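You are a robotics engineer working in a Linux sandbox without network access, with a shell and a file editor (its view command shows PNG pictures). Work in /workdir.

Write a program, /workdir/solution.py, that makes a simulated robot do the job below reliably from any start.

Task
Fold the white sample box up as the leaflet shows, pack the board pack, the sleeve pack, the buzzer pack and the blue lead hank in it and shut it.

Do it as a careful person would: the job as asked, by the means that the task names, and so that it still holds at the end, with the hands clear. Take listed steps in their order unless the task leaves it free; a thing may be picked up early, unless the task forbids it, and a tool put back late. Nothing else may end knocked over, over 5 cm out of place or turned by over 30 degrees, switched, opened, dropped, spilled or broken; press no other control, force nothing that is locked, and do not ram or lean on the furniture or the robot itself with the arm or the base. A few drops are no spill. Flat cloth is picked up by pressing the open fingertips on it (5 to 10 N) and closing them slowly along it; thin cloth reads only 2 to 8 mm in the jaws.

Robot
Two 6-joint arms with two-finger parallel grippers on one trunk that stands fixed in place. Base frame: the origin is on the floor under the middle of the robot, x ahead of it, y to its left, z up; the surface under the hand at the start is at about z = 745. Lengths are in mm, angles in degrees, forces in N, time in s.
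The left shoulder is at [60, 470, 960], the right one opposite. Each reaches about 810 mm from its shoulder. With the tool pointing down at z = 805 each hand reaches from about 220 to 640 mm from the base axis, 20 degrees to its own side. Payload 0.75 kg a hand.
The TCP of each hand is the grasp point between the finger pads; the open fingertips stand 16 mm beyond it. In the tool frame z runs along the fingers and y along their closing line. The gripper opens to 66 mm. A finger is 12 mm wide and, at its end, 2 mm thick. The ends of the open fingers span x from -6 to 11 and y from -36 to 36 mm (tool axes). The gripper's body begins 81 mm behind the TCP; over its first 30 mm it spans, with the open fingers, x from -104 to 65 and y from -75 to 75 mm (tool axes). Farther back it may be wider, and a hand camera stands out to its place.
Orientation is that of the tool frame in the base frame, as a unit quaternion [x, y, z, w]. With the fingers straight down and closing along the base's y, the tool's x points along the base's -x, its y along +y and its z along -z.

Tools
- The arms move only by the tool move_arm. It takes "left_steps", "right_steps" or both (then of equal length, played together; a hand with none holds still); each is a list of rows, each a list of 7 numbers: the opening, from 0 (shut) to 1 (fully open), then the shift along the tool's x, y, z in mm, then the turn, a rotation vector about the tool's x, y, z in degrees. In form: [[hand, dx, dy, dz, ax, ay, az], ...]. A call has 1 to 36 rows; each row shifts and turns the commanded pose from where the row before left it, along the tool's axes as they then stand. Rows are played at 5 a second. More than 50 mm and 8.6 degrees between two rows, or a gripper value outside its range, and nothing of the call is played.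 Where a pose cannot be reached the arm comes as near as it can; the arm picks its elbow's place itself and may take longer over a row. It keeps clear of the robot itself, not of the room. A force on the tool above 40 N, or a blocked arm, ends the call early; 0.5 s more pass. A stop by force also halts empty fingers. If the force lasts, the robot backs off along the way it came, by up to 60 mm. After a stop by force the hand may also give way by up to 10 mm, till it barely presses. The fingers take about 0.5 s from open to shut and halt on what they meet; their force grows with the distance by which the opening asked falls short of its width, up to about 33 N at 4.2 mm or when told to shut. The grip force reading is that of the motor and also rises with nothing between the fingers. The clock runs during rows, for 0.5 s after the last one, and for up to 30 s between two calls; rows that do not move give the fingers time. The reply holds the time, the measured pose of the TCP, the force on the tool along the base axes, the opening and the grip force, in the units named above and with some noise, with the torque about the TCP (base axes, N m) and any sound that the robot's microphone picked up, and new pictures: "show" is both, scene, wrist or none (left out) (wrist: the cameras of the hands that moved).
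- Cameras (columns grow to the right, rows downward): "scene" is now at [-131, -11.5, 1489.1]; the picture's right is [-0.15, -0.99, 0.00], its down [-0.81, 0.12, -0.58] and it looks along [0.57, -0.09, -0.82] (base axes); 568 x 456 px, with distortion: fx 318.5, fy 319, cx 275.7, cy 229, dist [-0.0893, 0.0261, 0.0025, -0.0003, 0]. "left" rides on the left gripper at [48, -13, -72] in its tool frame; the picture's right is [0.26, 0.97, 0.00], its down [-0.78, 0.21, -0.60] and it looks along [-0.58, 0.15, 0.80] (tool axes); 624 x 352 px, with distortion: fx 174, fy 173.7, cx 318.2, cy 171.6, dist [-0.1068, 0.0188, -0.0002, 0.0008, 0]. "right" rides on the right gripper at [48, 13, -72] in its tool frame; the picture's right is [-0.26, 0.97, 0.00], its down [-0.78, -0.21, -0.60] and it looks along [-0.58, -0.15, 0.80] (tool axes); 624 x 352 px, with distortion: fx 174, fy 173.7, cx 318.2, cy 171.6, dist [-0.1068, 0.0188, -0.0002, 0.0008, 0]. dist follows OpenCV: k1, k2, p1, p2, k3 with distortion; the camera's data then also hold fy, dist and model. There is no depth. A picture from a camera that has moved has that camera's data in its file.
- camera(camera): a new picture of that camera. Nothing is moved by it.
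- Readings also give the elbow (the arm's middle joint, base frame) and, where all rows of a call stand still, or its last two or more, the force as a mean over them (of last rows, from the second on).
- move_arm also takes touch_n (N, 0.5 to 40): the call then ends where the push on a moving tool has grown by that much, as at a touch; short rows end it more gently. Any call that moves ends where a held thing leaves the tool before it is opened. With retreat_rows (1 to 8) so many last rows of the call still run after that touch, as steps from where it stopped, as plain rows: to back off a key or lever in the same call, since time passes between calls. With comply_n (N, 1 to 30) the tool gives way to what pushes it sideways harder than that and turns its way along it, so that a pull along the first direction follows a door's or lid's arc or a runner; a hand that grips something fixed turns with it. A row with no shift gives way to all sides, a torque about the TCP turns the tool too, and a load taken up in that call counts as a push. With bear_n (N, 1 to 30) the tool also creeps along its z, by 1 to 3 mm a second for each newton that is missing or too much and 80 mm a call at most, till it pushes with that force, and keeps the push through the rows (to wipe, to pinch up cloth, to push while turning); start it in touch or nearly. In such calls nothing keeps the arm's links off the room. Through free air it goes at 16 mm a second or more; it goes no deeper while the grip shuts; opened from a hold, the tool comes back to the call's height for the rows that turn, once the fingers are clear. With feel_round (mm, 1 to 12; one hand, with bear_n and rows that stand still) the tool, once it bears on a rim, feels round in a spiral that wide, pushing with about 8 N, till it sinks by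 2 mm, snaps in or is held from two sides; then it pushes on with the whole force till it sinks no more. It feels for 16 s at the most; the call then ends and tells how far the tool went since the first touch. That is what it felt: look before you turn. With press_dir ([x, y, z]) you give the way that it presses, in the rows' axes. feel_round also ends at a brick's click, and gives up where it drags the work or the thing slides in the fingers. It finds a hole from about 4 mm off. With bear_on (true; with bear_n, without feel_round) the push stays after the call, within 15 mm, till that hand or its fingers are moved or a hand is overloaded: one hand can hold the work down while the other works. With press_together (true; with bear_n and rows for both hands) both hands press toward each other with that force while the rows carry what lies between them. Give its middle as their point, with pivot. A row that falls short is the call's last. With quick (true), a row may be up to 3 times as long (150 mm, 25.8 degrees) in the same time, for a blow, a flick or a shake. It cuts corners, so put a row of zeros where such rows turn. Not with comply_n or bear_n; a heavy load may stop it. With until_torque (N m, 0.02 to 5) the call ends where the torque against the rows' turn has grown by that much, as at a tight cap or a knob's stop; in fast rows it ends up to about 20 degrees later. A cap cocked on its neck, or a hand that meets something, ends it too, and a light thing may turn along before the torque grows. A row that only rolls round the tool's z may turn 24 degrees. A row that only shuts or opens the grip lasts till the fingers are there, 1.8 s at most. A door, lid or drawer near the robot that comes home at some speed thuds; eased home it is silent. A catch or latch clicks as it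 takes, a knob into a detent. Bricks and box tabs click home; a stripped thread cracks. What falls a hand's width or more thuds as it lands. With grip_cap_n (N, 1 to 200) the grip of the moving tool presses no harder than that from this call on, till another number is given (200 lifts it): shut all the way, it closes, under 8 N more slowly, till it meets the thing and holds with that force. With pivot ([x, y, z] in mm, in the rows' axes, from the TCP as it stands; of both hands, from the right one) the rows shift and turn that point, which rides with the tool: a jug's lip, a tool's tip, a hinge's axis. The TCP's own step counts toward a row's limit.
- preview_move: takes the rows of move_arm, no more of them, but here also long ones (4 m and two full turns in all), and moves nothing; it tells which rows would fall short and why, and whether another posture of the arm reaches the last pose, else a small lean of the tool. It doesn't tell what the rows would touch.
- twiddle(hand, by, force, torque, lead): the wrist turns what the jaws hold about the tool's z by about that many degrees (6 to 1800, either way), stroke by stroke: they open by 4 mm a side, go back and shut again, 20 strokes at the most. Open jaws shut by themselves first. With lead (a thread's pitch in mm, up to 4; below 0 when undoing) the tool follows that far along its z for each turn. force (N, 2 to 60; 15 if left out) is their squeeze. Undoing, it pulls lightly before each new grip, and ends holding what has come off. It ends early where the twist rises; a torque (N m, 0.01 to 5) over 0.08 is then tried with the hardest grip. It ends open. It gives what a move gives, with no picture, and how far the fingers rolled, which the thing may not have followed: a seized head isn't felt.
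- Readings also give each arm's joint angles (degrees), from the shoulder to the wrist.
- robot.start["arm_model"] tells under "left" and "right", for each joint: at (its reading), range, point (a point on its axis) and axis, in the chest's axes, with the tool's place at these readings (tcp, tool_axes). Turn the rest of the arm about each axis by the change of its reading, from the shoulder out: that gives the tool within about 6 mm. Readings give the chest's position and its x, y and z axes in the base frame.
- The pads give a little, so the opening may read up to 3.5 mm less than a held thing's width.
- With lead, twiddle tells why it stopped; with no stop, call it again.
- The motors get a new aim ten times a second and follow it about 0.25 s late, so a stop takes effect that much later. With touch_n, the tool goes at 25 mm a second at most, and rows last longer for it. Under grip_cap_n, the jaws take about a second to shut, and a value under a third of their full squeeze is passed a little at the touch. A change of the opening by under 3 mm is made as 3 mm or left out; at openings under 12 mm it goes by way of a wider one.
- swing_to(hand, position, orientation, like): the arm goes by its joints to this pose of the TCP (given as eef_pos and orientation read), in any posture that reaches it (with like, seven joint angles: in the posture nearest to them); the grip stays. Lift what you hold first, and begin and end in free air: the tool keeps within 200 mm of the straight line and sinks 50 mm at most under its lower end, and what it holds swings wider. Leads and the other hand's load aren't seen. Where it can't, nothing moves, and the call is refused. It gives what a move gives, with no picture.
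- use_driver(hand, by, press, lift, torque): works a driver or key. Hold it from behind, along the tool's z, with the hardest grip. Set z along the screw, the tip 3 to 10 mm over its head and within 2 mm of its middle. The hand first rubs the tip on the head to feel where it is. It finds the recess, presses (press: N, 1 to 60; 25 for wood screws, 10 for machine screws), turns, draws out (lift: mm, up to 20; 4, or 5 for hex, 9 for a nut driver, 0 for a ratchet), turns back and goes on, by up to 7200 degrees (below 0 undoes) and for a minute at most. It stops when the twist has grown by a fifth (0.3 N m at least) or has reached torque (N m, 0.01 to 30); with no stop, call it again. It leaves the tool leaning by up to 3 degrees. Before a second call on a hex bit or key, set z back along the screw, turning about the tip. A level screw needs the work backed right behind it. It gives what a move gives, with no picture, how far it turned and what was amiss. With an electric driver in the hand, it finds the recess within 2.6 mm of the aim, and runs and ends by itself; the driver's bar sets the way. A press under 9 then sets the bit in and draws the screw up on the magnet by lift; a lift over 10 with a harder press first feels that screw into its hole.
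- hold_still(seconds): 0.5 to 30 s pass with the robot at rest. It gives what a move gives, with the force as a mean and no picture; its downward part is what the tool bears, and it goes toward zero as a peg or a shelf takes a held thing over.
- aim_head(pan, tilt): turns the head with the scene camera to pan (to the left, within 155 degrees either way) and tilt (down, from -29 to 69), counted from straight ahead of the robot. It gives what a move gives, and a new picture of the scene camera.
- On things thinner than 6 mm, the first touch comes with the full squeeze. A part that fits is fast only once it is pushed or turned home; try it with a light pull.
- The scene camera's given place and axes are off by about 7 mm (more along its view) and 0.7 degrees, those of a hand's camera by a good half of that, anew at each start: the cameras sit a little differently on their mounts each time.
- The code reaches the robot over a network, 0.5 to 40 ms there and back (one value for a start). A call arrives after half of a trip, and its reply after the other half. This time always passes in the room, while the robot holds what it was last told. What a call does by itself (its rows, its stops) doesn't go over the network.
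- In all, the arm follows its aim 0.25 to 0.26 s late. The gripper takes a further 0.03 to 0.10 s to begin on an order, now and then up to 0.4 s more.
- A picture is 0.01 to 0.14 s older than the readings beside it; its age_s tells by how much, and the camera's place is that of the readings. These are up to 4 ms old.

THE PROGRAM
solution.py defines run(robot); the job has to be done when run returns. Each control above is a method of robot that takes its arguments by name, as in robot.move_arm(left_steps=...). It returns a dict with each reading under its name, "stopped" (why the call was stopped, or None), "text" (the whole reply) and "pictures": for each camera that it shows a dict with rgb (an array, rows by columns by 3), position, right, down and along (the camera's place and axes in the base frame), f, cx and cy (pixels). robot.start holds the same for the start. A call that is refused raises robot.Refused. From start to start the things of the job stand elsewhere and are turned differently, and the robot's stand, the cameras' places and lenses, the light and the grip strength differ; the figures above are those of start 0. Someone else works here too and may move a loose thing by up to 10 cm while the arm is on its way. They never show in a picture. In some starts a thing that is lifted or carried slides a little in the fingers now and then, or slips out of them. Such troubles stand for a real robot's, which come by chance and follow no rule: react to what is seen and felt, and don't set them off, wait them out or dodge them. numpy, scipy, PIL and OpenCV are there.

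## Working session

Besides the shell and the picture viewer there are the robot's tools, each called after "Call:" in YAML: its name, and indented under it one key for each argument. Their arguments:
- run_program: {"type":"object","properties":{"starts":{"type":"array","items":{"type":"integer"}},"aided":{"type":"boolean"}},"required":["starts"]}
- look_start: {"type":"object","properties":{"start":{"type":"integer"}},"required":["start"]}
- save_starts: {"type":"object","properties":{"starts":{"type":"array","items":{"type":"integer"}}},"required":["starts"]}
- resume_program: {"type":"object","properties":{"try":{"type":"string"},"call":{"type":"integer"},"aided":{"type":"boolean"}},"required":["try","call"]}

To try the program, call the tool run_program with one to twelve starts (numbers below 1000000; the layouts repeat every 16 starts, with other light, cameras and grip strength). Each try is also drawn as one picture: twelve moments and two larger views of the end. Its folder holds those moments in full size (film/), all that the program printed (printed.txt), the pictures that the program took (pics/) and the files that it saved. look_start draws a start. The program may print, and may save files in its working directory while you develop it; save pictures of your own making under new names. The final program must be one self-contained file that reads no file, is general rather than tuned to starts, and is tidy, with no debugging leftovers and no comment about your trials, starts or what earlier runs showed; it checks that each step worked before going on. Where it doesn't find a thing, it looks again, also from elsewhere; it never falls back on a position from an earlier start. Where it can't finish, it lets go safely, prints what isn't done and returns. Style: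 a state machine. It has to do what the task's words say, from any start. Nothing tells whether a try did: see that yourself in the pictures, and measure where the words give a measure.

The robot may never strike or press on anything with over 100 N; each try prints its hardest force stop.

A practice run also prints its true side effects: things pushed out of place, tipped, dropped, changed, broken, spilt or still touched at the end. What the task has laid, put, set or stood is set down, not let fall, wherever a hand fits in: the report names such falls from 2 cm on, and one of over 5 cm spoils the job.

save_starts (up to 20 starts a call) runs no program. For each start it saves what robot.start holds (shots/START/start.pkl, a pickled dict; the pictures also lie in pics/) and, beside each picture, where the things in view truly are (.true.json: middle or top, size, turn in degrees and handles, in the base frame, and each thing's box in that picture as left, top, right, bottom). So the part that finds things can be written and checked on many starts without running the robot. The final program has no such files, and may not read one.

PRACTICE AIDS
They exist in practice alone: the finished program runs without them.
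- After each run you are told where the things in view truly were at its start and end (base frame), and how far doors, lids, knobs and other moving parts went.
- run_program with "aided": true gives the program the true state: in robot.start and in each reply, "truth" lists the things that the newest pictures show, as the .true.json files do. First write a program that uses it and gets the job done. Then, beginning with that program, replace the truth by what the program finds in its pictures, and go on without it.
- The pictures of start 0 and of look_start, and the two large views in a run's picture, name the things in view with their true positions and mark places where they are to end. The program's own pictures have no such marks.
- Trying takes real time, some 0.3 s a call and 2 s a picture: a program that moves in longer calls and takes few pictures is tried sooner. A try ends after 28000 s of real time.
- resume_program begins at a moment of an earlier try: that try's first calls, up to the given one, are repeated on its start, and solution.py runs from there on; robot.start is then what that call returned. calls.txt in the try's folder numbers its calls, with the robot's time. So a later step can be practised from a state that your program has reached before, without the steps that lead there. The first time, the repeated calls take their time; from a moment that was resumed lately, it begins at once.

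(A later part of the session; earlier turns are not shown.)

```bash
cd /workdir && cat src/e_job.py
```

```text
# ---------------------------------------------------------------- the job

STATES = {
    'survey': 'finding the box', 'calibrate': 'finding the box', 'clear': 'making room',
    'sides': 'sides up', 'square': 'sides up', 'ears': 'ears in', 'front': 'front wall up',
    'roll': 'inner wall into its slots', 'lock': 'inner wall into its slots', 'back': 'back wall up',
    'wings': 'wings in', 'flap': 'flap in', 'fill': 'packing', 'shut': 'lid shut', 'inspect': 'lid shut',
}
MOST_TRIES = 6
HALF = {-1: 'left', 1: 'right'}                     # the box's left half lies toward the robot
END = {-1: 'front', 1: 'back'}
STROKES = [(11, 17, 4), (13, 18, 6), (9, 17, 3), (15, 19, 8)]      # squeeze, push down, push inward (N)
BERTHS = {BOARD: (32, 30), SLEEVE: (-37, 30), BUZZER: (37, -25), HANK: (-33, -25)}


def angles_of(crease, *angles):
    """Guesses at a crease, after the one that it is as believed."""
    return [{}] + [{crease: angle} for angle in angles]


LOCKED = {'front': 89.6, 'top': 79, 'inner': 101}
FRONTS = [{}, LOCKED] + [dict(zip(LOCKED, shape)) for shape in ((0, 0, 0), (35, 0, 0), (48, 42, 5), (48, 40, 55))]
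LIDS = [{}] + [{'back': back, 'lid': lid} for back, lid in ((0, 0), (20, 10), (37, 25), (60, 50), (80, 70), (89, 92))]
DOUBTS = {'front': FRONTS, 'roll': FRONTS, 'lock': FRONTS, 'back': LIDS, 'shut': LIDS, 'inspect': LIDS}


class Pinch:
    """The left hand astride the crease of side `s`, one fingertip on the floor and the other outside."""

    LENGTH = 51.5

    def __init__(self, bench, s):
        self.bench, self.arm, self.s = bench, bench.left, s
        self.lean = max((0.15, -0.15, 0.3, -0.3, 0.45, -0.45), key=lambda lean: min(40, self.free_roll(lean)))
        self.most = self.free_roll(self.lean)
        if self.most < 20:
            raise Trouble(f'the left arm does not reach the {HALF[s]} side')

    def free_roll(self, lean):
        """How far the hand can roll if it leans so along the crease."""
        self.lean = lean
        for roll in range(0, 56, 4):
            point, axes, _, _, tip = self.way(5, 0, roll, 3)
            if not self.arm.reaches(point, axes, tip) or self.arm.solve(point, axes, tip)[4] < rad(20):
                return roll - 4
        return 52

    def tip(self, gap):
        return V(6 * np.sign(self.lean), -self.s * gap / 2, 16)

    def way(self, inset, height, roll, gap, asked=None, down=0, inward=0):
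        """The hand rolled about its inner fingertip, which is `inset` from the crease."""
        axes = turn(-self.s * rad(roll) * EY) @ tool((0, -self.lean, -1), y=EX)
        point = self.s * (86.5 - inset), 10, CARD + height + 2 * np.sin(rad(max(0, roll)))
        return self.bench.box.way(point, axes, gap if asked is None else asked, (-self.s * inward, 0, -down),
                                  self.tip(gap))

    def follow(self, inset):
        """The box has gone with the inner fingertip."""
        belief = self.bench.belief
        shift = self.arm.where(self.tip(self.arm.opening)) - self.way(inset, 0, 0, 0).point
        belief.x[belief.at['place'][:2]] += shift[:2]

    def stroke(self, angle, squeeze, down, inward):
        """Pinch the side between its edge and the floor, and roll the hand to bend it up."""
        move, arm, way = self.bench.move, self.arm, self.way
        reach, rise = self.LENGTH * np.cos(angle), self.LENGTH * np.sin(angle)
        inset, asked = JAW - reach - 4, reach - 8
        move(arm, way(inset, 12, -2.6, JAW), Way(), free=True)
        move(arm, way(inset, 0, -2.6, JAW), way(inset, 0, -2.6, JAW, JAW, down),
             *[way(inset + 1, 0, -2.6, 62, asked, down, inward)] * 7, pace=4, grip_cap_n=squeeze)
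        inset = arm.opening - reach
        self.follow(inset)
        rolls = np.r_[-2, -1.2, 0, 2, np.linspace(5, self.most, 11)]
        across = np.minimum(self.LENGTH, inset * np.sin(rad(rolls)) + rise)
        gaps = inset * np.cos(rad(rolls)) + np.sqrt(self.LENGTH ** 2 - across ** 2)
        move(arm, *[way(inset + min(3, k / 4), 0, roll, gap, asked, down - max(0, k - 8) * 0.7, inward)
                    for k, (roll, gap) in enumerate(zip(rolls, gaps))], pace=8, swing=6.5)
        wide = min(JAW, arm.opening + 4)
        move(arm, way(inset, 1, self.most, wide), way(inset, 5, self.most, wide), way(6, 8, self.most - 7, JAW),
             way(6, 14, 10, JAW), pace=8, swing=6.5)

    def fold_over(self):
        """Shut the jaws on the side, which stands it up, and twist it inward and back."""
        move, arm, way = self.bench.move, self.arm, self.way
        move(arm, way(10, 12, -2, JAW), Way(), free=True)
        move(arm, way(10, 0, -2, JAW), way(10, 0, -2, JAW, JAW, 7), pace=4)
        move(arm, *[way(2 + 8 * gap / JAW, 0, 0, gap, gap - 3, 7) for gap in np.linspace(60, 3, 10)], *dwell(3),
             pace=8, grip_cap_n=25)
        if not 0.8 < arm.opening < 5:
            raise Trouble(f'the left hand missed the {HALF[self.s]} side')
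        self.follow(2)
        move(arm, way(2, 0, min(47, self.most), 3, 0, 7))
        self.bench.wait(4)
        move(arm, way(2, 0, 0, 3, 0, 4), way(2, 3, 0, 3, 0), grip_cap_n=200)


def leaning(angle):
    """Tool axes with the jaws closing across the front wall, and the fingers leant toward the lid."""
    return tool((0, np.sin(rad(angle)), -np.cos(rad(angle))), x=-EX)


class Job(Bench):
    """The job's states. Each gives the name of the next one, or raises Trouble and is begun anew."""

    def __init__(self, robot):
        super().__init__(robot)
        self.done, self.tries = set(), Counter()

    @property
    def work_x(self):
        return np.clip(self.table.near + 75, 378, 410)

    @property
    def lid_slope(self):
        """The lid's angle to the floor: 0 on the flat blank, 180 when shut."""
        return self.belief.angle('back') + self.belief.angle('lid')

    def survey(self):
        self.park(self.left, self.right)
        self.belief.suppose(self.belief.at['place'], (420, 150, 0), (30, 30, 0.2))
        self.belief.table = find_table(self.belief, self.overview(turns=180))
        return 'calibrate'

    def calibrate(self):
        self.belief.forget()
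        self.overview(moved=0, turns=180)
        x, y = self.belief['place'][:2]
        x = np.clip(x, 340, self.table.foot - 200)
        for arm, target in ((self.left, V(x, np.clip(y, 100, 240), TABLE)),
                            (self.right, V(x, np.clip(y - 130, -40, 60), TABLE))):
            self.calibrate_arm(arm, target)
            self.park(arm)
        self.locate('scene', moved=0)
        self.belief.freeze()
        return 'clear'

    def clear(self):
        """Move the packs off the part of the table where the box is folded."""
        for _ in range(8):
            self.spots.clear()
            self.find_packs(self.overview(), PACKS)
            for pack in self.loose:
                if pack not in self.spots:
                    self.seek(pack)
            strays = [pack for pack, spot in self.spots.items() if spot.point[1] > -160]
            if not strays:
                return 'sides'
            for pack in sorted(strays, key=lambda pack: norm(self.spots[pack].point - shoulder('right'))):
                self.pick(pack)
                self.put_aside(28)
            self.park(self.right)
        raise Trouble('the packs stay in the way')

    # ------------------------------------------------------------ the two sides

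    def raise_side(self, s):
        """Bend a side up stroke by stroke, then grip it by its faces and fold it over. The grip stays."""
        side, height = HALF[s] + ' side', 70
        for stroke in range(10):
            pinch, aimed = Pinch(self, s), self.box.origin
            self.travel(self.left, pinch.way(10, 55, 0, JAW), height=height)
            self.locate('left', 'scene', guesses=angles_of(side, 0, 15, 30, 50, 75))
            self.belief.bend(side, self.belief.angle(side))
            if norm(self.box.origin - aimed) > 20:
                continue
            if self.belief.angle(side) > 31:
                pinch.fold_over()
                return pinch
            pinch.stroke(rad(max(0, self.belief.angle(side))), *STROKES[stroke // 2 % len(STROKES)])
            height = 0
        raise Trouble(f'the {side} does not come up')

    def side_room(self, s):
        """How much room the hand has at a side, before the robot's stand or the leaflet."""
        x = self.box.point(s * 138, 10, 0)[0]
        return self.table.foot - 77 - x if s > 0 else x - max(247, self.table.near - 50)

    def x_for_side(self, s):
        """How far ahead the blank should lie for the hand to have room at a side."""
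        near, _, foot, _ = self.table
        return max(near + 85, 392) if s < 0 else max(near + 75, min(385, foot - 215))

    def sides(self):
        self.locate('scene')
        flat = sorted((s for s in HALF if HALF[s] + ' side' not in self.done), key=self.side_room, reverse=True)
        for s in flat:
            pinch = self.raise_side(s)
            self.carry(self.left, self.work_x if s == flat[-1] else self.x_for_side(-s), 200)
            self.move(self.left, pinch.way(24, 3, 0, 52), *dwell(3), pinch.way(24, 75, 0, 52), pace=15)
            side = HALF[s] + ' side'
            self.belief.bend(side, 75)
            self.locate('left', 'scene', guesses=angles_of(side, 55, 30))
            if self.belief.angle(side) < 50:
                raise Trouble(f'the {side} does not stay up')
            self.belief.bend(side, self.belief.angle(side), 3)
            self.done.add(side)
        return 'square'

    # ------------------------------------------------------------ holding the box

    def hold_side(self):
        """The left hand grips the side that faces the robot."""
        if self.holding.get(self.left) != 'side':
            self.approach(self.left, self.box.way((-88, 52, 74), tool((0, -.5, -1), x=EY), 44), self.headroom)
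            self.move(self.left, self.box.way((-88, 28, 26)), pace=10)
            self.grip(self.left, 0.8, 5, 'the left side', grip_cap_n=200)
            self.move(self.left, self.box.way((-86.5, 28, 26)))
            self.holding[self.left] = 'side'

    def at_front(self, pitch=0.0, height=20, opening=None):
        return self.panel('floor', pitch).way((0, -75.7, height), tool((.2, 0, -1), x=-EX), opening)

    def hold_front(self):
        """The left hand lets go, and the right hand grips the finished front wall."""
        self.release(self.left)
        if self.holding.get(self.right) != 'front':
            self.approach(self.right, self.at_front(height=80, opening=40))
            self.move(self.right, self.at_front(), pace=12)
            self.grip(self.right, 6, 12, 'the front wall', grip_cap_n=200)
            self.holding[self.right] = 'front'

    def pin(self):
        """The right hand presses the blank's front end on the table."""
        if self.holding.get(self.right) != 'end':
            self.bring(self.left, self.work_x, 200)
            self.approach(self.right, self.box.way((0, -195, 70), tool((.25, .8, -1), y=(1, -.2, 0)), 60))
            self.move(self.right, self.box.way((0, -180, 14)), Way(), free=True)
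            self.move(self.right, self.box.way((0, -180, 5)), Way(push=-10 * EZ), pace=4)
            self.holding[self.right] = 'end'

    def release(self, arm):
        """Let go of the box and draw the hand back along its fingers."""
        if self.holding.pop(arm, None):
            self.move(arm, *dwell(4, opening=max(30, arm.opening), push=0), arm.withdrawn(55), pace=14)

    def bring(self, arm, x, y):
        """Find the box, and slide it to a place unless it is about there."""
        self.locate('scene', 'left', 'right')
        if norm(self.box.origin[:2] - (x, y)) > 22 or abs(self.belief['place'][2]) > rad(7):
            (self.hold_side if arm is self.left else self.hold_front)()
            self.carry(arm, x, y)
            self.locate('scene', arm.hand)
        self.release(arm)

    @contextlib.contextmanager
    def tipped(self, pitch):
        """While the right hand tips the box forward, which raises the lid's end to the left hand."""
        ways = [self.at_front(angle) for angle in np.linspace(0, pitch, 7)]
        self.move(self.right, *ways)
        try:
            yield
        finally:
            self.release(self.left)
            if norm(self.right.pose(self.right.goal.q)[0] - ways[0].point) > 2:
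                self.move(self.right, *ways[::-1])

    # ------------------------------------------------------------ squaring the sides, and the ears

    def push_over(self, s):
        """Lay a side over inward with one fingertip and keep it there, so that it springs back to upright."""
        arm, tip, hardest = self.left, V(0, s * JAW / 2, 16), 14 if s > 0 else 11

        def way(angle, force=0.0, toward=None):
            a, b, lean = rad(angle), rad(toward or angle), rad(13.8) * np.clip((angle - 70) / 50, 0, 1)
            point = s * (86.5 + 36 * np.cos(a) + 1.5 * np.sin(a)), 10, 1.5 + 36 * np.sin(a) - 1.5 * np.cos(a)
            return self.box.way(point, tool((s * np.sin(lean), -.1, -np.cos(lean)), y=EX), JAW,
                                force * V(-s * np.sin(b), 0, np.cos(b)), tip)

        above = self.box.way((s * 112, 10, 75), tool((0, -.1, -1), y=EX), JAW, 0, tip)
        self.approach(arm, above, 75)
        self.move(arm, self.box.way((s * 122, 10, 55), tip=tip), self.box.way((s * 122, 10, 30), tip=tip), pace=12)
        self.move(arm, way(70), *[way(angle, angle / 35) for angle in range(80, 131, 10)], way(140, 5),
                  way(153, hardest - 4, 160), *[way(153, hardest, 165)] * 3, pace=6)
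        self.wait(22)
        self.move(arm, *[way(angle) for angle in range(150, 79, -10)], above, pace=10)

    def square(self):
        self.pin()
        for s in (1, -1):
            side, ears = HALF[s] + ' side', [f'{HALF[s]} {end} ear' for end in END.values()]
            for _ in range(3):
                if self.belief.angle(side) < 86:
                    self.push_over(s)
                    self.belief.bend(side, 90, 5)
                    for ear in ears:
                        self.belief.bend(ear, -28, 12)
                    self.locate('left', 'scene', moved=10)
            if self.belief.angle(side) < 84:
                raise Trouble(f'the {side} does not stay upright')
        return 'ears'

    def fold_ear(self, s, e):
        """Grip an ear by its faces, twist it well past square about its upright crease, and feel that it stays."""
        arm, ear = self.left, f'{HALF[s]} {END[e]} ear'

        def way(angle, height=28, opening=None):
            out = V(-s * np.sin(rad(angle)), e * np.cos(rad(angle)), 0)
            point = V(86.5 * s, 75.8 * e, height) + out * (37.5 + 5.5 * flip)
            return self.box.way(point, tool(-EZ, x=flip * out), opening)

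        def felt(angle, height, opening):
            self.move(arm, way(angle, 62, opening), Way(), way(angle, height), *dwell(5, opening=0), pace=12, swing=8,
< truncated lines 305-362 >
...25, 36)), box.way((10, -105, 40)), box.way((10, -83, 40), push=3 * EY),
                  box.way((10, -200, 40), push=0), box.way((10, -215, 95)), pace=8)
        if self.see_front({'front': 35}) < 20:
            raise Trouble('the front wall does not come up')
        return 'roll'

    def astride(self, upper, lower, forward=0.0, down=0.0):
        """The right hand's way with its two fingertips at these (y, z) in the box's middle plane."""
        upper, lower = V(0, *upper), V(0, *lower)
        gap = upper - lower
        return self.box.way((upper + lower) / 2, leaning(deg(np.arctan2(gap[2], gap[1]))), min(JAW, norm(gap)),
                            (0, forward, -down))

    def roll(self):
        """One finger keeps the front wall up while the other turns the inner wall over and down."""
        arm, astride, front = self.right, self.astride, self.belief.angle('front')
        if not 20 <= front < 80:
            return 'front' if front < 20 else 'lock'
        self.hold_side()
        self.carry(self.left, self.work_x, 25)
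        self.approach(arm, self.box.way((0, -205, 95), leaning(40), 0), 95)
        box, self.heard = self.box, ''

        def way(angle, radius, lean, opening):
            a = rad(angle)
            normal = V(0, np.cos(a), -np.sin(a))
            point = V(0, -76 + radius * np.sin(a), 52 + radius * np.cos(a)) - 4.5 * normal
            return box.way(point, leaning(lean), opening, 4 * normal, V(0, opening / 2, 16))

        unbent = self.belief.angle('top') + self.belief.angle('inner') < 15
        if unbent:
            # The fingertips keep to the inner wall's face, since they would catch in a crease.
            sweep = [(130, front - 11)] + [(80, angle) for angle in np.linspace(front - 11, 86, 6)]
            self.move(arm, *[box.way((0, -79 - r * np.cos(rad(a)), r * np.sin(rad(a)))) for r, a in sweep], pace=10)
            self.move(arm, way(15, 31, 40, 0), way(35, 36, 30, 0), way(60, 36, 20, 20), way(75, 36, 12, 40),
                      way(90, 36, 8, 50), pace=8)
        else:
            self.move(arm, astride((-180, 90), (-201, 45)), astride((-119, 73), (-140, 28)),
                      astride((-89, 73), (-110, 28), 1), astride((-61, 83), (-82, 38), 4), pace=10)
            self.move(arm, astride((-48, 74), (-82, 38), 4, 1), astride((-40, 56), (-82, 38), 4, 3), pace=8)
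        # A stiff inner crease is bent over the ears' edges, by letting the front wall lean out a little.
        out = 2.5 if unbent else 0
        self.move(arm, astride((-41, 47), (-88, 44), 1 - out, 4), astride((-43, 37), (-90, 37), -out, 4.5),
                  astride((-46, 26), (-89, 29), -1 - out, 4.5), pace=6)
        # The inner wall's edge drags on the floor, and jams unless it is pushed low down.
        self.move(arm, astride((-52, 17), (-86, 22), -1, 2), astride((-60, 12), (-83, 16)),
                  box.way((0, -75.8, 15), leaning(0), 0, 0), pace=6)
        self.slide_home(0)
        return 'lock'

    def slide_home(self, x):
        """Pinch both walls together, then slide down them with a light grip, which draws the tabs into their slots."""
        arm, box = self.right, self.box
        self.move(arm, *dwell(5, opening=0), grip_cap_n=200)
        for squeeze, height in ((10, 20), (14, 14), (18, 8)):
            if 6 < arm.opening < 12 and self.heard.count('click') < 2:
                self.move(arm, *dwell(3), grip_cap_n=squeeze)
                self.move(arm, box.way((x, -75.8, height), push=-squeeze * EZ), *dwell(8), pace=3)
        self.move(arm, Way(push=0), *dwell(4, opening=25), box.way((x, -75.8, 95)), grip_cap_n=200)
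        if self.see_front(LOCKED) < 80:
            raise Trouble('the inner wall does not stay down')

    def lock(self):
        """Unless both tabs have clicked, slide the inner wall home over each."""
        for x in (-40, 40):
            if self.heard.count('click') < 2:
                self.hold_side()
                self.approach(self.right, self.box.way((x, -75.8, 80), leaning(0), 36), guesses=FRONTS)
                if self.belief.angle('front') < 80:
                    return 'roll'
                self.move(self.right, self.box.way((x, -75.8, 26)), pace=12)
                self.slide_home(x)
        if self.heard.count('click') < 2 and self.tries['lock'] < 3:
            raise Trouble('the tabs have not clicked home')
        for name, angle in LOCKED.items():
            self.belief.bend(name, angle)
        return 'back'

    # ------------------------------------------------------------ the back wall, the wings and the flap

    def at_flap(self, off=0.0, pitch=0.0, opening=None, push=0.0, **angles):
        return self.panel('flap', pitch, angles).way((0, 296 + off, 0), tool(-EY, x=-EX), opening, -push * EY)

    def back(self):
        """The left hand takes the lid by its flap and raises it with the back wall."""
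        left, right, back, lid = self.left, self.right, self.belief.angle('back') - 2, self.belief.angle('lid') - 1
        if back > 30:
            return 'wings'
        self.hold_front()
        self.carry(right, 389, 25)
        pitch = np.clip(27 - back - lid, 0, 30)
        self.travel(left, self.at_flap(55, pitch, JAW, back=back, lid=lid), max(140, self.headroom))
        with self.tipped(pitch):
            self.move(left, self.at_flap(0, pitch, back=back, lid=lid))
            self.holding[left] = 'flap'
            self.grip(left, 0.8, 5, 'the flap', 6)
            stages = [(pitch * max(0, 1 - 2 * k), back + (88 - back) * k, lid + (8 - lid) * min(1, 3 * k))
                      for k in np.linspace(0, 1, 22)]
            raising = [self.at_flap(0, pitch, back=back, lid=lid) for pitch, back, lid in stages]
            levelling = [self.at_front(pitch) for pitch, _, _ in stages]
            self.play({left: left.line(raising, 30, 7), right: right.line(levelling, 30, 7)})
            self.wait(15)
            self.move(left, self.at_flap(back=88, lid=16), pace=8)
            self.move(left, *[self.at_flap(push=10 * np.sin(np.pi * k), back=88 - 50 * k, lid=16 + 44 * k)
                              for k in np.linspace(0, 1, 12)])
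            self.wait(4)
            self.move(left, *[self.at_flap(back=38, lid=60 - 35 * k) for k in np.linspace(0, 1, 8)], pace=30)
        self.belief.bend('back', 37)
        self.belief.bend('lid', 25)
        self.locate('scene', 'left', guesses=LIDS[:3])
        if self.belief.angle('back') < 30:
            raise Trouble('the back wall does not stay up')
        return 'wings'

    def fold_wing(self, s):
        """Grip a wing from the lid's end and twist it well past square."""
        arm, wing = self.left, HALF[s] + ' wing'
        fingers = V(-s * np.sin(rad(20)), -np.cos(rad(20)), 0)

        def way(angle, off=0.0, opening=None):
            frame = self.panel(wing, pitch, {wing: angle})
            return frame.way(V(s * 113, 242, 0) - off * fingers, tool(fingers, x=-s * EX), opening)

        self.carry(self.right, *((365, 30, 18) if s > 0 else (389, 30, -5)))
        self.locate('scene', 'right', guesses=angles_of(wing, 45, 88))
        start, pitch = self.belief.angle(wing), np.clip(74 - self.lid_slope, 0, 30)
        self.travel(arm, way(start, 50, JAW), 240)
        with self.tipped(pitch):
            self.move(arm, way(start))
            self.holding[arm] = wing
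            self.grip(arm, 0.8, 5, 'the ' + wing, 6)
            self.move(arm, *[way(angle) for angle in np.linspace(start, 155, 22)], swing=8)
            self.wait(15)
            self.move(arm, *[way(angle) for angle in np.linspace(155, 90, 9)], swing=8)
        self.belief.bend(wing, 88)
        self.locate('scene', 'left', guesses=angles_of(wing, 30, 0))
        if self.belief.angle(wing) < 75:
            raise Trouble(f'the {wing} does not stay in')
        self.belief.bend(wing, 87.5, 1.5)
        self.done.add(wing)

    def wings(self):
        self.hold_front()
        for s in (1, -1):
            if HALF[s] + ' wing' not in self.done:
                self.fold_wing(s)
        return 'flap'

    def flap(self):
        arm = self.left
        self.hold_front()
        self.carry(self.right, 389, 30, -5)
        self.locate('scene', 'right', guesses=angles_of('flap', 25, 53))
        back, start = self.belief.angle('back'), self.belief.angle('flap')
        if start > 40:
            return 'fill'
        self.travel(arm, self.at_flap(52, opening=JAW), 250)
        self.move(arm, self.at_flap(2))
        self.holding[arm] = 'flap'
        self.grip(arm, 0.8, 5, 'the flap', 6)
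        for relaxed, stages in ((start, np.linspace(0, 1, 16)), (55, np.linspace(1, 0, 9))):
            self.move(arm, *[self.at_flap(2, back=back + (16 - back) * k, flap=relaxed + (110 - relaxed) * k)
                             for k in stages], swing=8)
        self.release(arm)
        self.belief.bend('flap', 53)
        self.locate('scene', 'left', guesses=angles_of('flap', 0))
        if self.belief.angle('flap') < 35:
            raise Trouble('the flap does not stay in')
        return 'fill'

    # ------------------------------------------------------------ packing and shutting

    def berth(self, pack):
        """The place on the box's floor that is nearest to a pack's own and clear of the packs already there."""
        places = grid((-39, -27), (40, 32), 1)[..., :2].reshape(-1, 2)
        room = np.full(len(places), 8.0)
        for other, spot in self.packed.items():
            size = span(other, spot.yaw) + span(pack, 0)
            room = np.minimum(room, (np.abs(places - spot.point[:2]) - size / 2 - (0, 4)).max(1))
        return self.box.point(*places[np.argmax(room - 0.2 * norm(places - BERTHS[pack], axis=1))], CARD)

    def in_box_frame(self, spot):
        return Spot(self.box.local(spot.point), spot.yaw - self.belief['place'][2])

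    def stow(self, pack):
        """Set a pack down in its berth, and look that it lies there clear of where the wings come down."""
        self.pick(pack)
        self.done.add(pack)
        for _ in range(3):
            berth, yaw = self.berth(pack), self.belief['place'][2]
            self.hover(berth, yaw, 63)
            # With the pack hiding much of it, this view only tells whether the box is still there.
            self.locate('right', 'scene')
            if norm(self.berth(pack) - berth) < 16:
                break
        else:
            raise Trouble('the box keeps moving')
        self.set_down(berth, yaw, 71)
        spot = self.find_inside(pack)
        if not spot:
            raise Trouble(f'the {pack.name} is not seen in the box')
        spot = self.in_box_frame(spot)
        if abs(spot.point[0]) + span(pack, spot.yaw)[0] / 2 > 79:
            raise Trouble(f'the {pack.name} lies too near a side')
        self.packed[pack] = spot

    def fallen_in(self, pack):
        """Where a pack that was lost on its way lies in the box, or None."""
        for x in (50, -20):
            point = self.box.point(x, -5, 100)
            self.travel(self.right, Way(point, self.right.eased(point, DOWN), JAW), 100)
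            spot = self.find_inside(pack)
            if spot:
                return spot
        return None

    def fill(self):
        """Stow the packs. One that has fallen into the box is taken up again, unless that keeps failing."""
        self.bring(self.right, self.work_x, -10)
        self.park(self.left, height=self.headroom)
        for pack in self.loose:
            spot = pack in self.done and self.fallen_in(pack)
            if spot and self.tries['fill'] > 3:
                self.packed[pack] = self.in_box_frame(spot)
                continue
            if spot:
                self.spots[pack] = spot
            self.stow(pack)
        return 'shut'

    def behind_lid(self, back, lid, on_lid=0.0, on_wall=0.0, off=0.0):
        """The left hand's way with one fingertip behind the back wall and the other behind the lid."""
        box, angles = self.box, {'back': back, 'lid': lid}
        wall, top = self.panel('back', angles=angles), self.panel('lid', angles=angles)
        low = box.local(wall.point(0, 111, -CARD / 2))
        high = min((box.local(top.point(0, y, -CARD / 2)) for y in np.arange(170, 200, 0.5)),
                   key=lambda point: abs(norm(point - low) - JAW))
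        axes = leaning(max(28, deg(np.arctan2(low[1] - high[1], high[2] - low[2]))) - 90)
        return box.way(high + axes[:, 1] * JAW / 2 - off * axes[:, 2], axes, JAW,
                       on_lid * top.axes[:, 2] @ box.axes - on_wall * EY)

    def shut(self):
        """The left hand brings the lid over, the right hand tucks the flap in and presses the lid down."""
        left, right, astride, behind = self.left, self.right, self.astride, self.behind_lid
        self.bring(right, self.work_x, -10)
        self.approach(right, self.box.way((0, -110, 75), leaning(45), 0), 75)
        self.move(right, self.box.way((0, -90, 38)), self.box.way((0, -82, 38)), pace=10)
        self.locate('scene', 'right', moved=3)
        box, back, lid = self.box, self.belief.angle('back'), self.belief.angle('lid')
        start = behind(back, lid, off=70)
        self.travel(left, start._replace(point=start.point + 60 * box.axes[:, 1]), 240)
        self.move(left, start, behind(back, lid, off=5), free=True)
        self.move(left, *[behind(back + (90 - back) * k, lid + (35 - lid) * k, 2 * k) for k in np.linspace(0, 1, 12)],
                  *[behind(90, 35 + 31 * k, 3, 1.5 * (1 - k)) for k in np.linspace(0, 1, 10)])
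        for name, angle in (('back', 90), ('lid', 66)):
            self.belief.bend(name, angle)
        self.move(right, box.way((0, -130, 42)), box.way((0, -135, 140), leaning(20)), astride((-38, 145), (-104, 145)),
                  astride((-38, 106), (-103, 95), 0, 1), pace=15)
        self.move(left, box.way((0, 85, 80), leaning(-45), JAW, 0), box.way((0, 100, 75), opening=0), Way(),
                  box.way((0, 90, 46)), box.way((0, 77, 46)), pace=8)
        self.move(right, astride((-35, 106), (-92, 95), 0, .5), astride((-33, 106), (-82, 92), 0, .5),
                  astride((-30, 106), (-74, 88), .5, .5), astride((-28, 106), (-66, 84), 1, .5),
                  astride((-28, 106), (-62, 81), 1.5, .5), pace=4)
        self.move(right, astride((-31, 96), (-63, 71), 1.5, 1), astride((-34, 84), (-66, 59), 1.5, 1), pace=4)
        self.move(right, astride((-36, 76), (-76, 60), 0, 1.5), astride((-40, 70), (-86, 64), 0, 2),
                  astride((-42, 54), (-88, 60), 0, 3), pace=4)
        self.wait(25)
        self.move(left, box.way((0, 140, 70)), pace=10)
        self.move(right, Way(push=0), box.way((0, -100, 120)), pace=10)
        for name, angle in (('back', 89), ('lid', 92), ('flap', 88)):
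            self.belief.bend(name, angle)
        return 'inspect'

    def inspect(self):
        self.park(self.left, self.right)
        self.wait(10)
        self.overview(guesses=LIDS)
        return 'finished' if self.lid_slope > 174 else 'shut'
```

```bash
cd /workdir && cat src/head.txt src/a_base.py src/c_motion.py src/z_run.py
```

```text
"""Fold the sample box as its leaflet shows, pack the four packs in it and shut it.

The job is a state machine (class Job). The box is modelled as hinged panels, whose outline is fitted to the
pictures; the same fit calibrates the arms and cameras at the start.
"""
import contextlib
import copy
from collections import Counter, namedtuple

import numpy as np
import cv2
from scipy.ndimage import map_coordinates
from scipy.spatial.transform import Rotation

rad, deg, norm = np.radians, np.degrees, np.linalg.norm
TABLE = 745.0


class Trouble(Exception):
    """A step did not come off."""


# ---------------------------------------------------------------- geometry

def V(*a):
    return np.array(a, float)


EX, EY, EZ = np.eye(3)


def unit(v):
    return np.asarray(v, float) / norm(v)


def turn(v):
    """Rotation matrix of a rotation vector."""
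    return cv2.Rodrigues(np.asarray(v, float))[0]


def rotvec(R):
    return Rotation.from_matrix(R).as_rotvec()


def ry(a):
    c, s = np.cos(a), np.sin(a)
    return np.array([[c, 0, s], [0, 1, 0], [-s, 0, c]])


def rz(a):
    c, s = np.cos(a), np.sin(a)
    return np.array([[c, -s, 0], [s, c, 0], [0, 0, 1]])


def wrap(a):
    return (a + np.pi) % (2 * np.pi) - np.pi


def tool(z, x=None, y=None):
    """Tool axes with the fingers along z and the x or y axis as near as may be to the one given."""
    z = unit(z)
    x = unit(np.cross(y, z)) if x is None else unit(V(*x) - z * (z @ x))
    return np.c_[x, np.cross(z, x), z]


DOWN = tool(-EZ, x=-EX)

# ---------------------------------------------------------------- arm kinematics

SIDE = {'left': 1, 'right': -1}
UPPER, CRANK, FORE, HAND = np.hypot(300, 60), np.arctan2(60, 300), 300.0, 199.7
LOW = rad([-173, -102, 6, -172, -103, -172])
HIGH = rad([173, 68, 170, 172, 124, 172])


def shoulder(hand):
    return V(60, 470 * SIDE[hand], 960)


def chain(hand, q):
    """TCP, tool axes, and a point and the direction of each joint's axis."""
    s, o = SIDE[hand], shoulder(hand)
    R0 = rz(-s * q[0])
    elbow = o + (R0 @ ry(q[1] + CRANK))[:, 2] * UPPER
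    R1 = R0 @ ry(q[1] + q[2])
    wrist = elbow + R1[:, 2] * FORE
    R2 = R1 @ rz(-s * q[3])
    R = R2 @ ry(q[4]) @ rz(-s * q[5])
    points = np.array([o, o, elbow, wrist, wrist, wrist])
    axes = np.array([-s * EZ, R0[:, 1], R0[:, 1], -s * R1[:, 2], R2[:, 1], -s * R[:, 2]])
    return wrist + R[:, 2] * HAND, R, points, axes


def forward(hand, q):
    return chain(hand, q)[:2]


def inverse(hand, p, R, near=None):
    """The joint angles for a pose (nearest to `near`, else with the wrist bent down), or None if it is too far off."""
    s = SIDE[hand]
    w = p - R[:, 2] * HAND - shoulder(hand)
    r = np.hypot(w[0], w[1])
    d = np.hypot(r, w[2])
    if not 50 < d < UPPER + FORE - 0.5:
        return None
    az, slope = np.arctan2(w[1], w[0]), np.arctan2(r, w[2])
    q1 = slope - np.arccos((UPPER ** 2 + d * d - FORE ** 2) / (2 * UPPER * d)) - CRANK
    q2 = slope + np.arccos((FORE ** 2 + d * d - UPPER ** 2) / (2 * FORE * d)) - q1
    M = (rz(az) @ ry(q1 + q2)).T @ R
    q4 = np.arccos(np.clip(M[2, 2], -1, 1))
    q3, q5 = np.arctan2(M[1, 2], M[0, 2]), np.arctan2(M[2, 1], -M[2, 0])
    both = [V(-s * az, q1, q2, wrap(-s * q3 + k * np.pi), (1 - 2 * k) * q4, wrap(-s * q5 + k * np.pi))
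            for k in (0, 1)]
    return both[0] if near is None else min(both, key=lambda q: np.abs(q - near).sum())


def read_joints(reply, hand):
    q = rad(np.delete(np.array(reply[hand + '_joint angles'], float), 2))
    R = Rotation.from_quat(reply[hand + '_orientation']).as_matrix()
    finer = inverse(hand, V(*reply[hand + '_eef_pos']), R, q)
    return finer if finer is not None and np.abs(finer - q).max() < rad(0.3) else q


# ---------------------------------------------------------------- moving the soft arms

TCP, TIP, JAW = V(0, 0, 0), V(0, 0, 16), 66.0
SAG = rad([0, .114, .101, .124, .327, 0])           # per N m of weight
PLAY = rad([.156, .467, .183, .136, .203, .167])    # by which friction holds a joint back
PLAY_LOADED = rad([0, .08, .069, .175, .021, 0])    # more of it, per N m of load
STIFFNESS = V(70, 265, 227, 78, 37, 10)             # N m / rad

# A way puts the point `tip` of the tool at `point`; what it leaves out stays as it was.
Way = namedtuple('Way', 'point axes opening push tip', defaults=(None,) * 5)
Step = namedtuple('Step', 'q opening push tip')


def dwell(rows, **change):
    return [Way(**change)] + [Way()] * (rows - 1)


class Frame(namedtuple('Frame', 'axes origin')):
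    """A frame in which ways are laid out."""

    def point(self, *local):
        return self.origin + self.axes @ V(*local)

    def local(self, point):
        return (point - self.origin) @ self.axes

    def way(self, point=None, axes=None, opening=None, push=None, tip=None):
        return Way(None if point is None else self.point(*point), None if axes is None else self.axes @ axes,
                   opening, None if push is None else self.axes @ (push * np.ones(3)), tip)


class Arm:
    """An arm's state, and the rows that take it along a way in spite of its sag and friction."""

    def __init__(self, hand, belief, reply):
        self.hand, self.belief = hand, belief
        self.read(reply)
        self.goal = Step(self.q, JAW, np.zeros(3), TIP)
        self.lean, self.command, self.doubt = np.zeros(6), self.aim(self.goal, 0), 1.0

    def read(self, reply):
        self.q = read_joints(reply, self.hand)
        self.opening = reply[self.hand + '_opening']

    def pose(self, q, tip=TIP):
        p, R = forward(self.hand, q + self.belief[self.hand + ' joints'])
        return p + R @ tip, R

    def where(self, tip=TIP):
        return self.pose(self.q, tip)[0]

    def lag(self):
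        """From where the working point is to where it should be."""
        return self.pose(self.goal.q, self.goal.tip)[0] - self.where(self.goal.tip)

    def solve(self, point, axes, tip=TIP, near=None):
        """The joint readings that put `tip` at a point, or None."""
        error = self.belief[self.hand + ' joints']
        q = inverse(self.hand, point - axes @ tip, axes, near)
        return None if q is None or (q - error < LOW).any() or (q - error > HIGH).any() else q - error

    def reaches(self, point, axes, tip=TIP):
        q = self.solve(point, axes, tip)
        return q is not None and q[2] > rad(28) and q[1] < rad(66) and np.abs(q[3:]).max() < rad(165)

    def eased(self, point, axes, tip=TIP):
        """The axes, leant away from the shoulder as little as brings the point within easy reach."""
        across = unit(np.cross(point - shoulder(self.hand), EZ))
        for lean in rad(np.arange(0, 80, 3)):
            if self.reaches(point, turn(across * lean) @ axes, tip):
                return turn(across * lean) @ axes
        raise Trouble(f'the {self.hand} arm does not reach {np.round(point)}')

    def withdrawn(self, distance):
        """The way back along the fingers, leant if the arm would not reach otherwise."""
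        p, R = self.pose(self.goal.q)
        point = p - distance * R[:, 2]
        return Way(point, self.eased(point, R) if self.solve(point, R, TIP, self.goal.q) is None else R)

    def give(self, step):
        """How far the joints yield under a step's push."""
        p, R, points, axes = chain(self.hand, step.q)
        return np.cross(axes, p + R @ step.tip - points) @ step.push * 1e-3 / STIFFNESS

    def aim(self, step, lean):
        """The pose to command so that the arm comes to rest at a step, pushing as it says."""
        _, R, points, axes = chain(self.hand, step.q)
        weight = np.zeros(6)
        for mass, centre, n in ((1.0, (points[0] + points[2]) / 2, 2), (0.9, (points[2] + points[3]) / 2, 4),
                                (0.9, points[3] + R[:, 2] * 90, 6)):
            weight[:n] += 9.81e-3 * mass * (np.cross(centre - points[:n], -EZ) * axes[:n]).sum(1)
        give = self.give(step)
        friction = PLAY + PLAY_LOADED * np.abs(weight - give * STIFFNESS)
        return forward(self.hand, step.q - SAG * weight + friction * lean + give)

    def rows(self, steps):
        rows = []
        for step in steps:
            self.lean = np.clip(self.lean + (step.q - self.goal.q + 0.4 * self.give(step)) / rad(0.06), -1, 1)
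            self.goal = step
            (p0, R0), (p1, R1) = self.command, self.aim(step, self.lean)
            shift, twist = R0.T @ (p1 - p0), rotvec(R0.T @ R1)
            k = min(1, 49.5 / (norm(shift) + 1e-9), rad(8.5) / (norm(twist) + 1e-9))
            rows.append(np.r_[np.clip(step.opening / JAW, 0, 1), k * shift, deg(k * twist)].tolist())
            self.command = p0 + R0 @ shift * k, R0 @ turn(twist * k)
        return rows

    def learn(self, gain):
        """At rest in free air: infer from where the arm is what command it is following."""
        (p0, R0), (p1, R1) = self.command, self.aim(self.goal._replace(q=self.q), self.lean)
        self.command = p0 + gain * (p1 - p0), R0 @ turn(gain * rotvec(R0.T @ R1))

    def halt(self, settled):
        """A move has ended early. Unless the arm has settled since, its command is the pose that it reads."""
        self.goal, self.doubt = self.goal._replace(q=self.q, push=np.zeros(3)), 1.0
        self.command = self.aim(self.goal, self.lean) if settled else forward(self.hand, self.q)

    def line(self, ways, pace=20.0, swing=5.0, start=None):
        """Steps along straight lines through the ways, of at most `pace` mm and `swing` degrees."""
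        last, steps = start or self.goal, []
        for way in ways:
            tip = way.tip if way.tip is not None else last.tip if way.point is None else TIP
            p, R = self.pose(last.q, tip)
            point = p if way.point is None else way.point
            twist = np.zeros(3) if way.axes is None else rotvec(R.T @ way.axes)
            opening = last.opening if way.opening is None else way.opening
            push, before = last.push if way.push is None else way.push * np.ones(3), last.push
            n = int(max(1, np.ceil(norm(point - p) / pace - 0.01), np.ceil(deg(norm(twist)) / swing - 0.01)))
            for k in np.arange(1, n + 1) / n:
                q = last.q if way.point is None else self.solve(p + (point - p) * k, R @ turn(twist * k), tip, last.q)
                if q is None or np.abs(q - last.q).max() > rad(40):
                    raise Trouble(f'the {self.hand} arm does not reach {np.round(point)}')
                last = Step(q, opening, before + (push - before) * k, tip)
                steps.append(last)
        return steps

    def follows(self, ways):
        """Whether the arm can go through the ways once it is at the first."""
        q = self.solve(ways[0].point, ways[0].axes)
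        with contextlib.suppress(Trouble):
            return q is not None and bool(self.line(ways, start=self.goal._replace(q=q)))
        return False

    def swing(self, q, opening, last, floor):
        """Steps straight through joint space, raised wherever the fingertips would pass under `floor`."""
        poses = [self.pose(last.q + (q - last.q) * k) for k in np.linspace(0, 1, 13)]
        need = [max(norm(b[0] - a[0]) / 36, deg(norm(rotvec(a[1].T @ b[1]))) / 7.2) for a, b in zip(poses, poses[1:])]
        n = int(max(1, np.ceil(12 * max(need)), np.ceil(np.abs(q - last.q).max() / rad(10))))
        floor, steps = min(floor, poses[0][0][2], poses[-1][0][2]), []
        for k in np.arange(1, n + 1) / n:
            between = last.q + (q - last.q) * k
            p, R = self.pose(between)
            raised = self.solve(p + EZ * max(0, floor - p[2]), R, TIP, between)
            steps.append(Step(between if raised is None else raised, opening, np.zeros(3), TIP))
        return steps

    def route(self, way, height):
        """Steps up to a height over the table, across, and down to a way."""
        tip, steps = TIP if way.tip is None else way.tip, []
        p, R = self.pose(self.goal.q)
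        if p[2] < TABLE + height - 5:
            up = V(*p[:2], TABLE + height)
            steps = self.line([Way(up, self.eased(up, R), push=0)])
        last, top = ([self.goal] + steps)[-1], V(*way.point[:2], max(way.point[2], TABLE + height))
        q = self.solve(top, self.eased(top, way.axes, tip), tip)
        steps += self.swing(q, last.opening if way.opening is None else way.opening, last, TABLE + height)
        return steps + self.line([way], start=steps[-1])


class Rig:
    """Both arms and the cameras."""

    def __init__(self, robot):
        self.robot, self.belief = robot, Belief()
        self.arms = {hand: Arm(hand, self.belief, robot.start) for hand in SIDE}
        self.left, self.right = self.arms.values()
        self.heard = ''

    def call(self, control, **arguments):
        try:
            reply = getattr(self.robot, control)(**arguments)
        except self.robot.Refused as refusal:
            raise Trouble(f'{control} was refused: {refusal}') from None
        self.heard += str(reply.get('heard') or '')
        return reply

    def take(self, reply):
        for arm in self.arms.values():
            arm.read(reply)
        return reply

    def play(self, plans, free=False, **options):
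        """Play steps, given for one arm or both; `free` says that they end touching nothing."""
        n = max(map(len, plans.values()))
        plans = {arm: [steps[(i * len(steps) - 1) // n] for i in range(1, n + 1)] for arm, steps in plans.items()}
        for i in range(0, n, 36):
            rows = {arm.hand + '_steps': arm.rows(steps[i:i + 36]) for arm, steps in plans.items()}
            reply = self.take(self.call('move_arm', **rows, **options))
            stopped, short = reply['stopped'], [reply[key] for key in reply if 'out of reach' in key]
            if stopped or short:
                for arm in self.arms.values() if stopped else plans:
                    arm.halt(settled=not stopped or (arm in plans and 'force' in stopped))
                raise Trouble(f'a move ended early: {stopped or short[0]}')
        for arm in plans if free else ():
            arm.learn(arm.doubt)
            arm.doubt = max(0.3, arm.doubt / (1 + arm.doubt))

    def move(self, arm, *ways, pace=20.0, swing=5.0, **options):
        self.play({arm: arm.line(ways, pace, swing)}, **options)

    def travel(self, arm, way, height=80, **options):
        self.play({arm: arm.route(way, height)}, free=True, **options)

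    def park(self, *arms, height=110):
        """Take arms out of the head camera's view of the table."""
        self.play({arm: arm.route(Way(V(290, 430 * SIDE[arm.hand], 960), DOWN, JAW), height) for arm in arms},
                  free=True, grip_cap_n=200)

    def wait(self, seconds):
        self.take(self.call('hold_still', seconds=seconds))

    def look(self, name, aim=None):
        """A new picture; with `aim`, the head is first turned to that pan and tilt."""
        reply = self.call('camera', camera=name) if aim is None else self.call('aim_head', pan=aim[0], tilt=aim[1])
        return View(name, reply['pictures'][name], self.arms[name].q if name in self.arms else None)

    # ------------------------------------------------------------ going from state to state

    def let_go(self):
        """Set down what is carried, open the hands, draw them back along the fingers and park them."""
        if self.load and abs(self.right.opening - self.load[0].width) < 10:
            with contextlib.suppress(Trouble):
                self.put_aside(66)
        self.load = None
        self.holding.clear()
        for arm in (self.right, self.left):
            with contextlib.suppress(Trouble):
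                self.move(arm, *dwell(4, opening=min(JAW, arm.opening + 20), push=0), grip_cap_n=200)
        for arm in sorted((self.right, self.left), key=lambda arm: -arm.where()[2]):
            with contextlib.suppress(Trouble):
                self.move(arm, arm.withdrawn(50), pace=12, free=True)
            with contextlib.suppress(Trouble):
                self.park(arm, height=self.headroom)

    def step(self, state):
        """Carry out a state and give the next one. After trouble, let go and see how the box is now."""
        self.tries[state] += 1
        try:
            return getattr(self, state)()
        except Trouble as trouble:
            self.note(state, trouble)
        self.let_go()
        with contextlib.suppress(Trouble):
            self.overview(moved=12, guesses=DOUBTS.get(state, [{}]))
        return state

    @staticmethod
    def note(state, trouble):
        print(f'{state}: {trouble}')


def run(robot):
    job, state = Job(robot), 'survey'
    while state != 'finished' and job.tries[state] < MOST_TRIES:
        state = job.step(state)
    if state != 'finished':
        job.let_go()
        print('Not done:', ', '.join(dict.fromkeys(list(STATES.values())[list(STATES).index(state):])))
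```

```bash
cd /workdir && cat dev/rl.sh && dev/rl.sh 067 2>&1 | cut -c1-220 | head -70
```

```text
#!/bin/bash
for r in "$@"; do for d in runs/$r*; do echo $d; grep -E "^\[[0-9]+\] (roll|slide_home|lock):|HEARD|TROUBLE" $d/log.txt | tr -s ' ' | sed 's/ [lr]s?*=.*//' | cut -c1-130; done; done
runs/067_start112
[182] roll:1474 r [ -0.7 -205.1 96. ] lag [ 0.7 0.1 -1. ] o 0.0 F 16 fw=37 top=1 in=1
[183] roll:1474 SEE right (198, 1) [377.6 25.6 -0.3] err [ 1. -1.8 0. ] fw=39/37 top=-1/1 in=-0/1
[184] roll:1487 r [ 1.8 -85.9 78.5] lag [-1.8 1.4 1.3] o 0.0 F 16 fw=84 top=3 in=3
[185] roll:1488 r [ -1.5 -40. 55.4] lag [1.5 0. 1.1] o 50.1 F 18 fw=80 top=87 in=12
[186] roll:1496 r [ -0.8 -73.3 22.4] lag [0.8 5.8 5.1] o 43.5 F 20 fw=88 top=78 in=72
[187] roll:1499 r [ 3.5 -75.3 19. ] lag [-3.5 -0.5 -4. ] o 8.3 F 21 fw=90 top=69 in=111
[188] slide_home:1507 r [ 3.5 -75.4 19.1] lag [-3.5 -0.4 -4.1] o 8.3 F 19 fw=90 top=69 in=111
[189] slide_home:1510 r [ 3.4 -75.5 19.1] lag [-3.4 -0.3 -4.1] o 8.3 F 18 fw=90 top=69 in=111
[190] slide_home:1511 r [ 3.3 -76. 19.1] lag [-3.3 0.2 0.9] o 8.3 F 16 fw=90 top=69 in=111
[191] slide_home:1510 r [ 3.2 -76.1 19. ] lag [-3.2 0.3 1. ] o 8.3 F 17 fw=90 top=69 in=111
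[192] slide_home:1511 r [ 3.4 -75.9 18.7] lag [-3.4 0.1 -4.7] o 8.3 F 25 fw=90 top=71 in=109
[193] slide_home:1510 r [ 3.4 -76. 18.6] lag [-3.4 0.2 -4.6] o 8.3 F 23 fw=90 top=72 in=108
[194] slide_home:1511 r [ 3.4 -76. 16.6] lag [-3.4 0.2 -8.6] o 8.6 F 24 fw=90 top=78 in=102
[195] slide_home:1512 r [ 2.3 -77.4 93.4] lag [-2.3 1.6 1.6] o 25.3 F 8 fw=90 top=78 in=101
[196] slide_home:1513 SEE right (98, 0) [380.1 27.3 0.2] err [2.3 1.3 0.2] fw=87/90 top=79/78 in=101/101
[198] lock:1521 r [-39.6 -77.2 79.5] lag [-0.4 1.4 0.5] o 36.3 F 12 fw=90 top=78 in=101
[199] lock:1521 SEE right (102, 1) [382.3 26.5 0.2] err [4.5 0.5 0.2] fw=88/90 top=80/78 in=101/101
[200] lock:1524 r [-39.1 -75.5 26.2] lag [-0.9 -0.3 -0.2] o 36.3 F 6 fw=90 top=78 in=101
[201] slide_home:1507 r [-38.5 -77. 24.9] lag [-1.5 1.2 1.1] o 8.3 F 8 fw=90 top=78 in=102
[202] slide_home:1510 r [-38.5 -77.2 24.9] lag [-1.5 1.4 1.1] o 8.8 F 15 fw=90 top=78 in=102
[203] slide_home:1511 r [-38.5 -76.8 23.5] lag [-1.5 1. -3.5] o 8.8 F 16 fw=90 top=79 in=101
[204] slide_home:1510 r [-38.4 -76.8 23.4] lag [-1.6 1. -3.4] o 8.8 F 17 fw=90 top=79 in=101
 HEARD 205 click, click
[205] slide_home:1511 r [-38. -77.3 16.7] lag [-2. 1.5 -2.7] o 8.8 F 16 fw=90 top=80 in=100
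[206] slide_home:1512 r [-37.9 -77. 93.7] lag [-2.1 1.2 1.3] o 25.4 F 9 fw=90 top=79 in=100
[207] slide_home:1513 SEE right (103, 0) [380.8 26.7 0.3] err [3. 0.7 0.3] fw=88/90 top=79/79 in=101/100
runs/067_start113
[197] roll:1474 r [ 0.1 -204.9 97.2] lag [-0.1 -0.1 -2.2] o 0.0 F 13 fw=36 top=1 in=1
[198] roll:1474 SEE right (159, 2) [376.3 24.4 -0.4] err [-2.6 -2.1 -0.3] fw=39/36 top=-1/1 in=-1/1
[199] roll:1487 r [ 1.6 -86.2 78.6] lag [-1.6 1.7 1.3] o 0.0 F 11 fw=83 top=3 in=3
[200] roll:1488 r [ -1.4 -41.6 54.5] lag [1.4 1.6 2. ] o 49.9 F 17 fw=76 top=91 in=12
[201] roll:1496 r [ -2.1 -75.2 23.1] lag [2.1 7.7 4.4] o 43.3 F 19 fw=88 top=73 in=82
[202] roll:1499 r [ 2.6 -74.9 19.3] lag [-2.6 -0.9 -4.3] o 8.6 F 20 fw=90 top=69 in=111
[203] slide_home:1507 r [ 2.3 -75.2 19.3] lag [-2.3 -0.6 -4.3] o 8.2 F 20 fw=90 top=69 in=111
[204] slide_home:1510 r [ 2.3 -75.6 19.1] lag [-2.3 -0.2 -4.1] o 8.2 F 17 fw=90 top=69 in=111
[205] slide_home:1511 r [ 1. -76.9 19. ] lag [-1. 1.1 1. ] o 8.2 F 10 fw=90 top=69 in=111
[206] slide_home:1510 r [ 1. -76.9 19. ] lag [-1. 1.1 1. ] o 8.2 F 10 fw=90 top=69 in=111
[207] slide_home:1511 r [ 1.3 -75.8 19.1] lag [-1.3 0. -5.1] o 8.2 F 21 fw=90 top=70 in=110
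[208] slide_home:1510 r [ 1.1 -76.9 18.8] lag [-1.1 1.1 -4.8] o 8.2 F 19 fw=90 top=70 in=110
 HEARD 209 click, click
[209] slide_home:1511 r [ 1.2 -76.6 17.4] lag [-1.2 0.8 -9.4] o 8.6 F 26 fw=90 top=80 in=101
[210] slide_home:1512 r [ 1.6 -75.6 95. ] lag [-1.6 -0.2 0. ] o 25.4 F 7 fw=90 top=79 in=100
[211] slide_home:1513 SEE right (52, 7) [377.6 23.6 -0.6] err [-1. -0.4 -0.1] fw=88/90 top=79/79 in=101/100
runs/067_start114
[198] roll:1474 r [ 0.2 -203.7 95.6] lag [-0.2 -1.3 -0.6] o 0.0 F 16 fw=34 top=1 in=1
[199] roll:1474 SEE right (202, 3) [376.3 25.2 -0.4] err [-4.4 -2.7 -0.8] fw=38/34 top=-2/1 in=-1/1
[200] roll:1487 r [ 0.3 -87. 78.9] lag [-0.3 2.4 0.9] o 0.0 F 15 fw=83 top=4 in=3
[201] roll:1488 r [ -3.4 -41.8 55.1] lag [3.4 1.8 1.4] o 50.0 F 19 fw=78 top=90 in=12
[202] roll:1496 r [ -3.7 -74.4 24.5] lag [3.7 6.9 3. ] o 43.2 F 21 fw=87 top=69 in=83
[203] roll:1499 r [ 2. -75.1 19.6] lag [-2. -0.7 -4.6] o 8.2 F 23 fw=90 top=69 in=111
[204] slide_home:1507 r [ 1.8 -75.5 19.7] lag [-1.8 -0.3 -4.7] o 8.2 F 21 fw=90 top=69 in=111
[205] slide_home:1510 r [ 1.4 -75.9 19.5] lag [-1.4 0.1 -4.5] o 8.8 F 17 fw=90 top=69 in=111
[206] slide_home:1511 r [ -0.4 -77.4 19.3] lag [0.4 1.6 0.7] o 8.8 F 11 fw=90 top=70 in=110
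[207] slide_home:1510 r [ -1.1 -78. 19.6] lag [1.1 2.2 0.4] o 8.8 F 9 fw=90 top=70 in=110
[208] slide_home:1511 r [ -0.9 -77.7 17.4] lag [ 0.9 1.9 -3.4] o 8.8 F 19 fw=90 top=77 in=103
[209] slide_home:1510 r [ -0.9 -77.7 17.3] lag [ 0.9 1.9 -3.3] o 8.5 F 16 fw=90 top=78 in=103
 HEARD 210 click, click
[210] slide_home:1511 r [ -0.8 -77.8 15.1] lag [ 0.8 2. -7.1] o 8.5 F 24 fw=90 top=80 in=100
[211] slide_home:1512 r [ 0.4 -76.8 95.5] lag [-0.4 1. -0.5] o 25.5 F 8 fw=90 top=79 in=100
[212] slide_home:1513 SEE right (111, 1) [375.2 25. -0.4] err [-4. 1. -0.4] fw=87/90 top=79/79 in=101/100
runs/067_start115
[179] roll:1474 r [ -0.6 -203.5 92.9] lag [ 0.6 -1.5 2.1] o 0.0 F 17 fw=35 top=1 in=1
[180] roll:1474 SEE right (178, 0) [407.4 24. -0.7] err [ 3.1 2. -0.5] fw=38/35 top=-1/1 in=-0/1
[181] roll:1487 r [ 0.5 -87.2 79. ] lag [-0.5 2.6 0.8] o 0.0 F 17 fw=84 top=3 in=3
[182] roll:1488 r [ -2.9 -40.9 55. ] lag [2.9 0.9 1.5] o 49.7 F 20 fw=81 top=88 in=12
[183] roll:1496 r [ -1.6 -74.4 24.4] lag [1.6 6.9 3.1] o 43.0 F 24 fw=87 top=75 in=76
[184] roll:1499 r [ 3.3 -75.7 20.5] lag [-3.3 -0.1 -5.5] o 8.3 F 24 fw=90 top=70 in=110
[185] slide_home:1507 r [ 3.1 -75.9 20.5] lag [-3.1 0.1 -5.5] o 8.3 F 22 fw=90 top=70 in=110
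[186] slide_home:1510 r [ 3.2 -75.9 20.5] lag [-3.2 0.1 -5.5] o 8.7 F 20 fw=90 top=70 in=110
```

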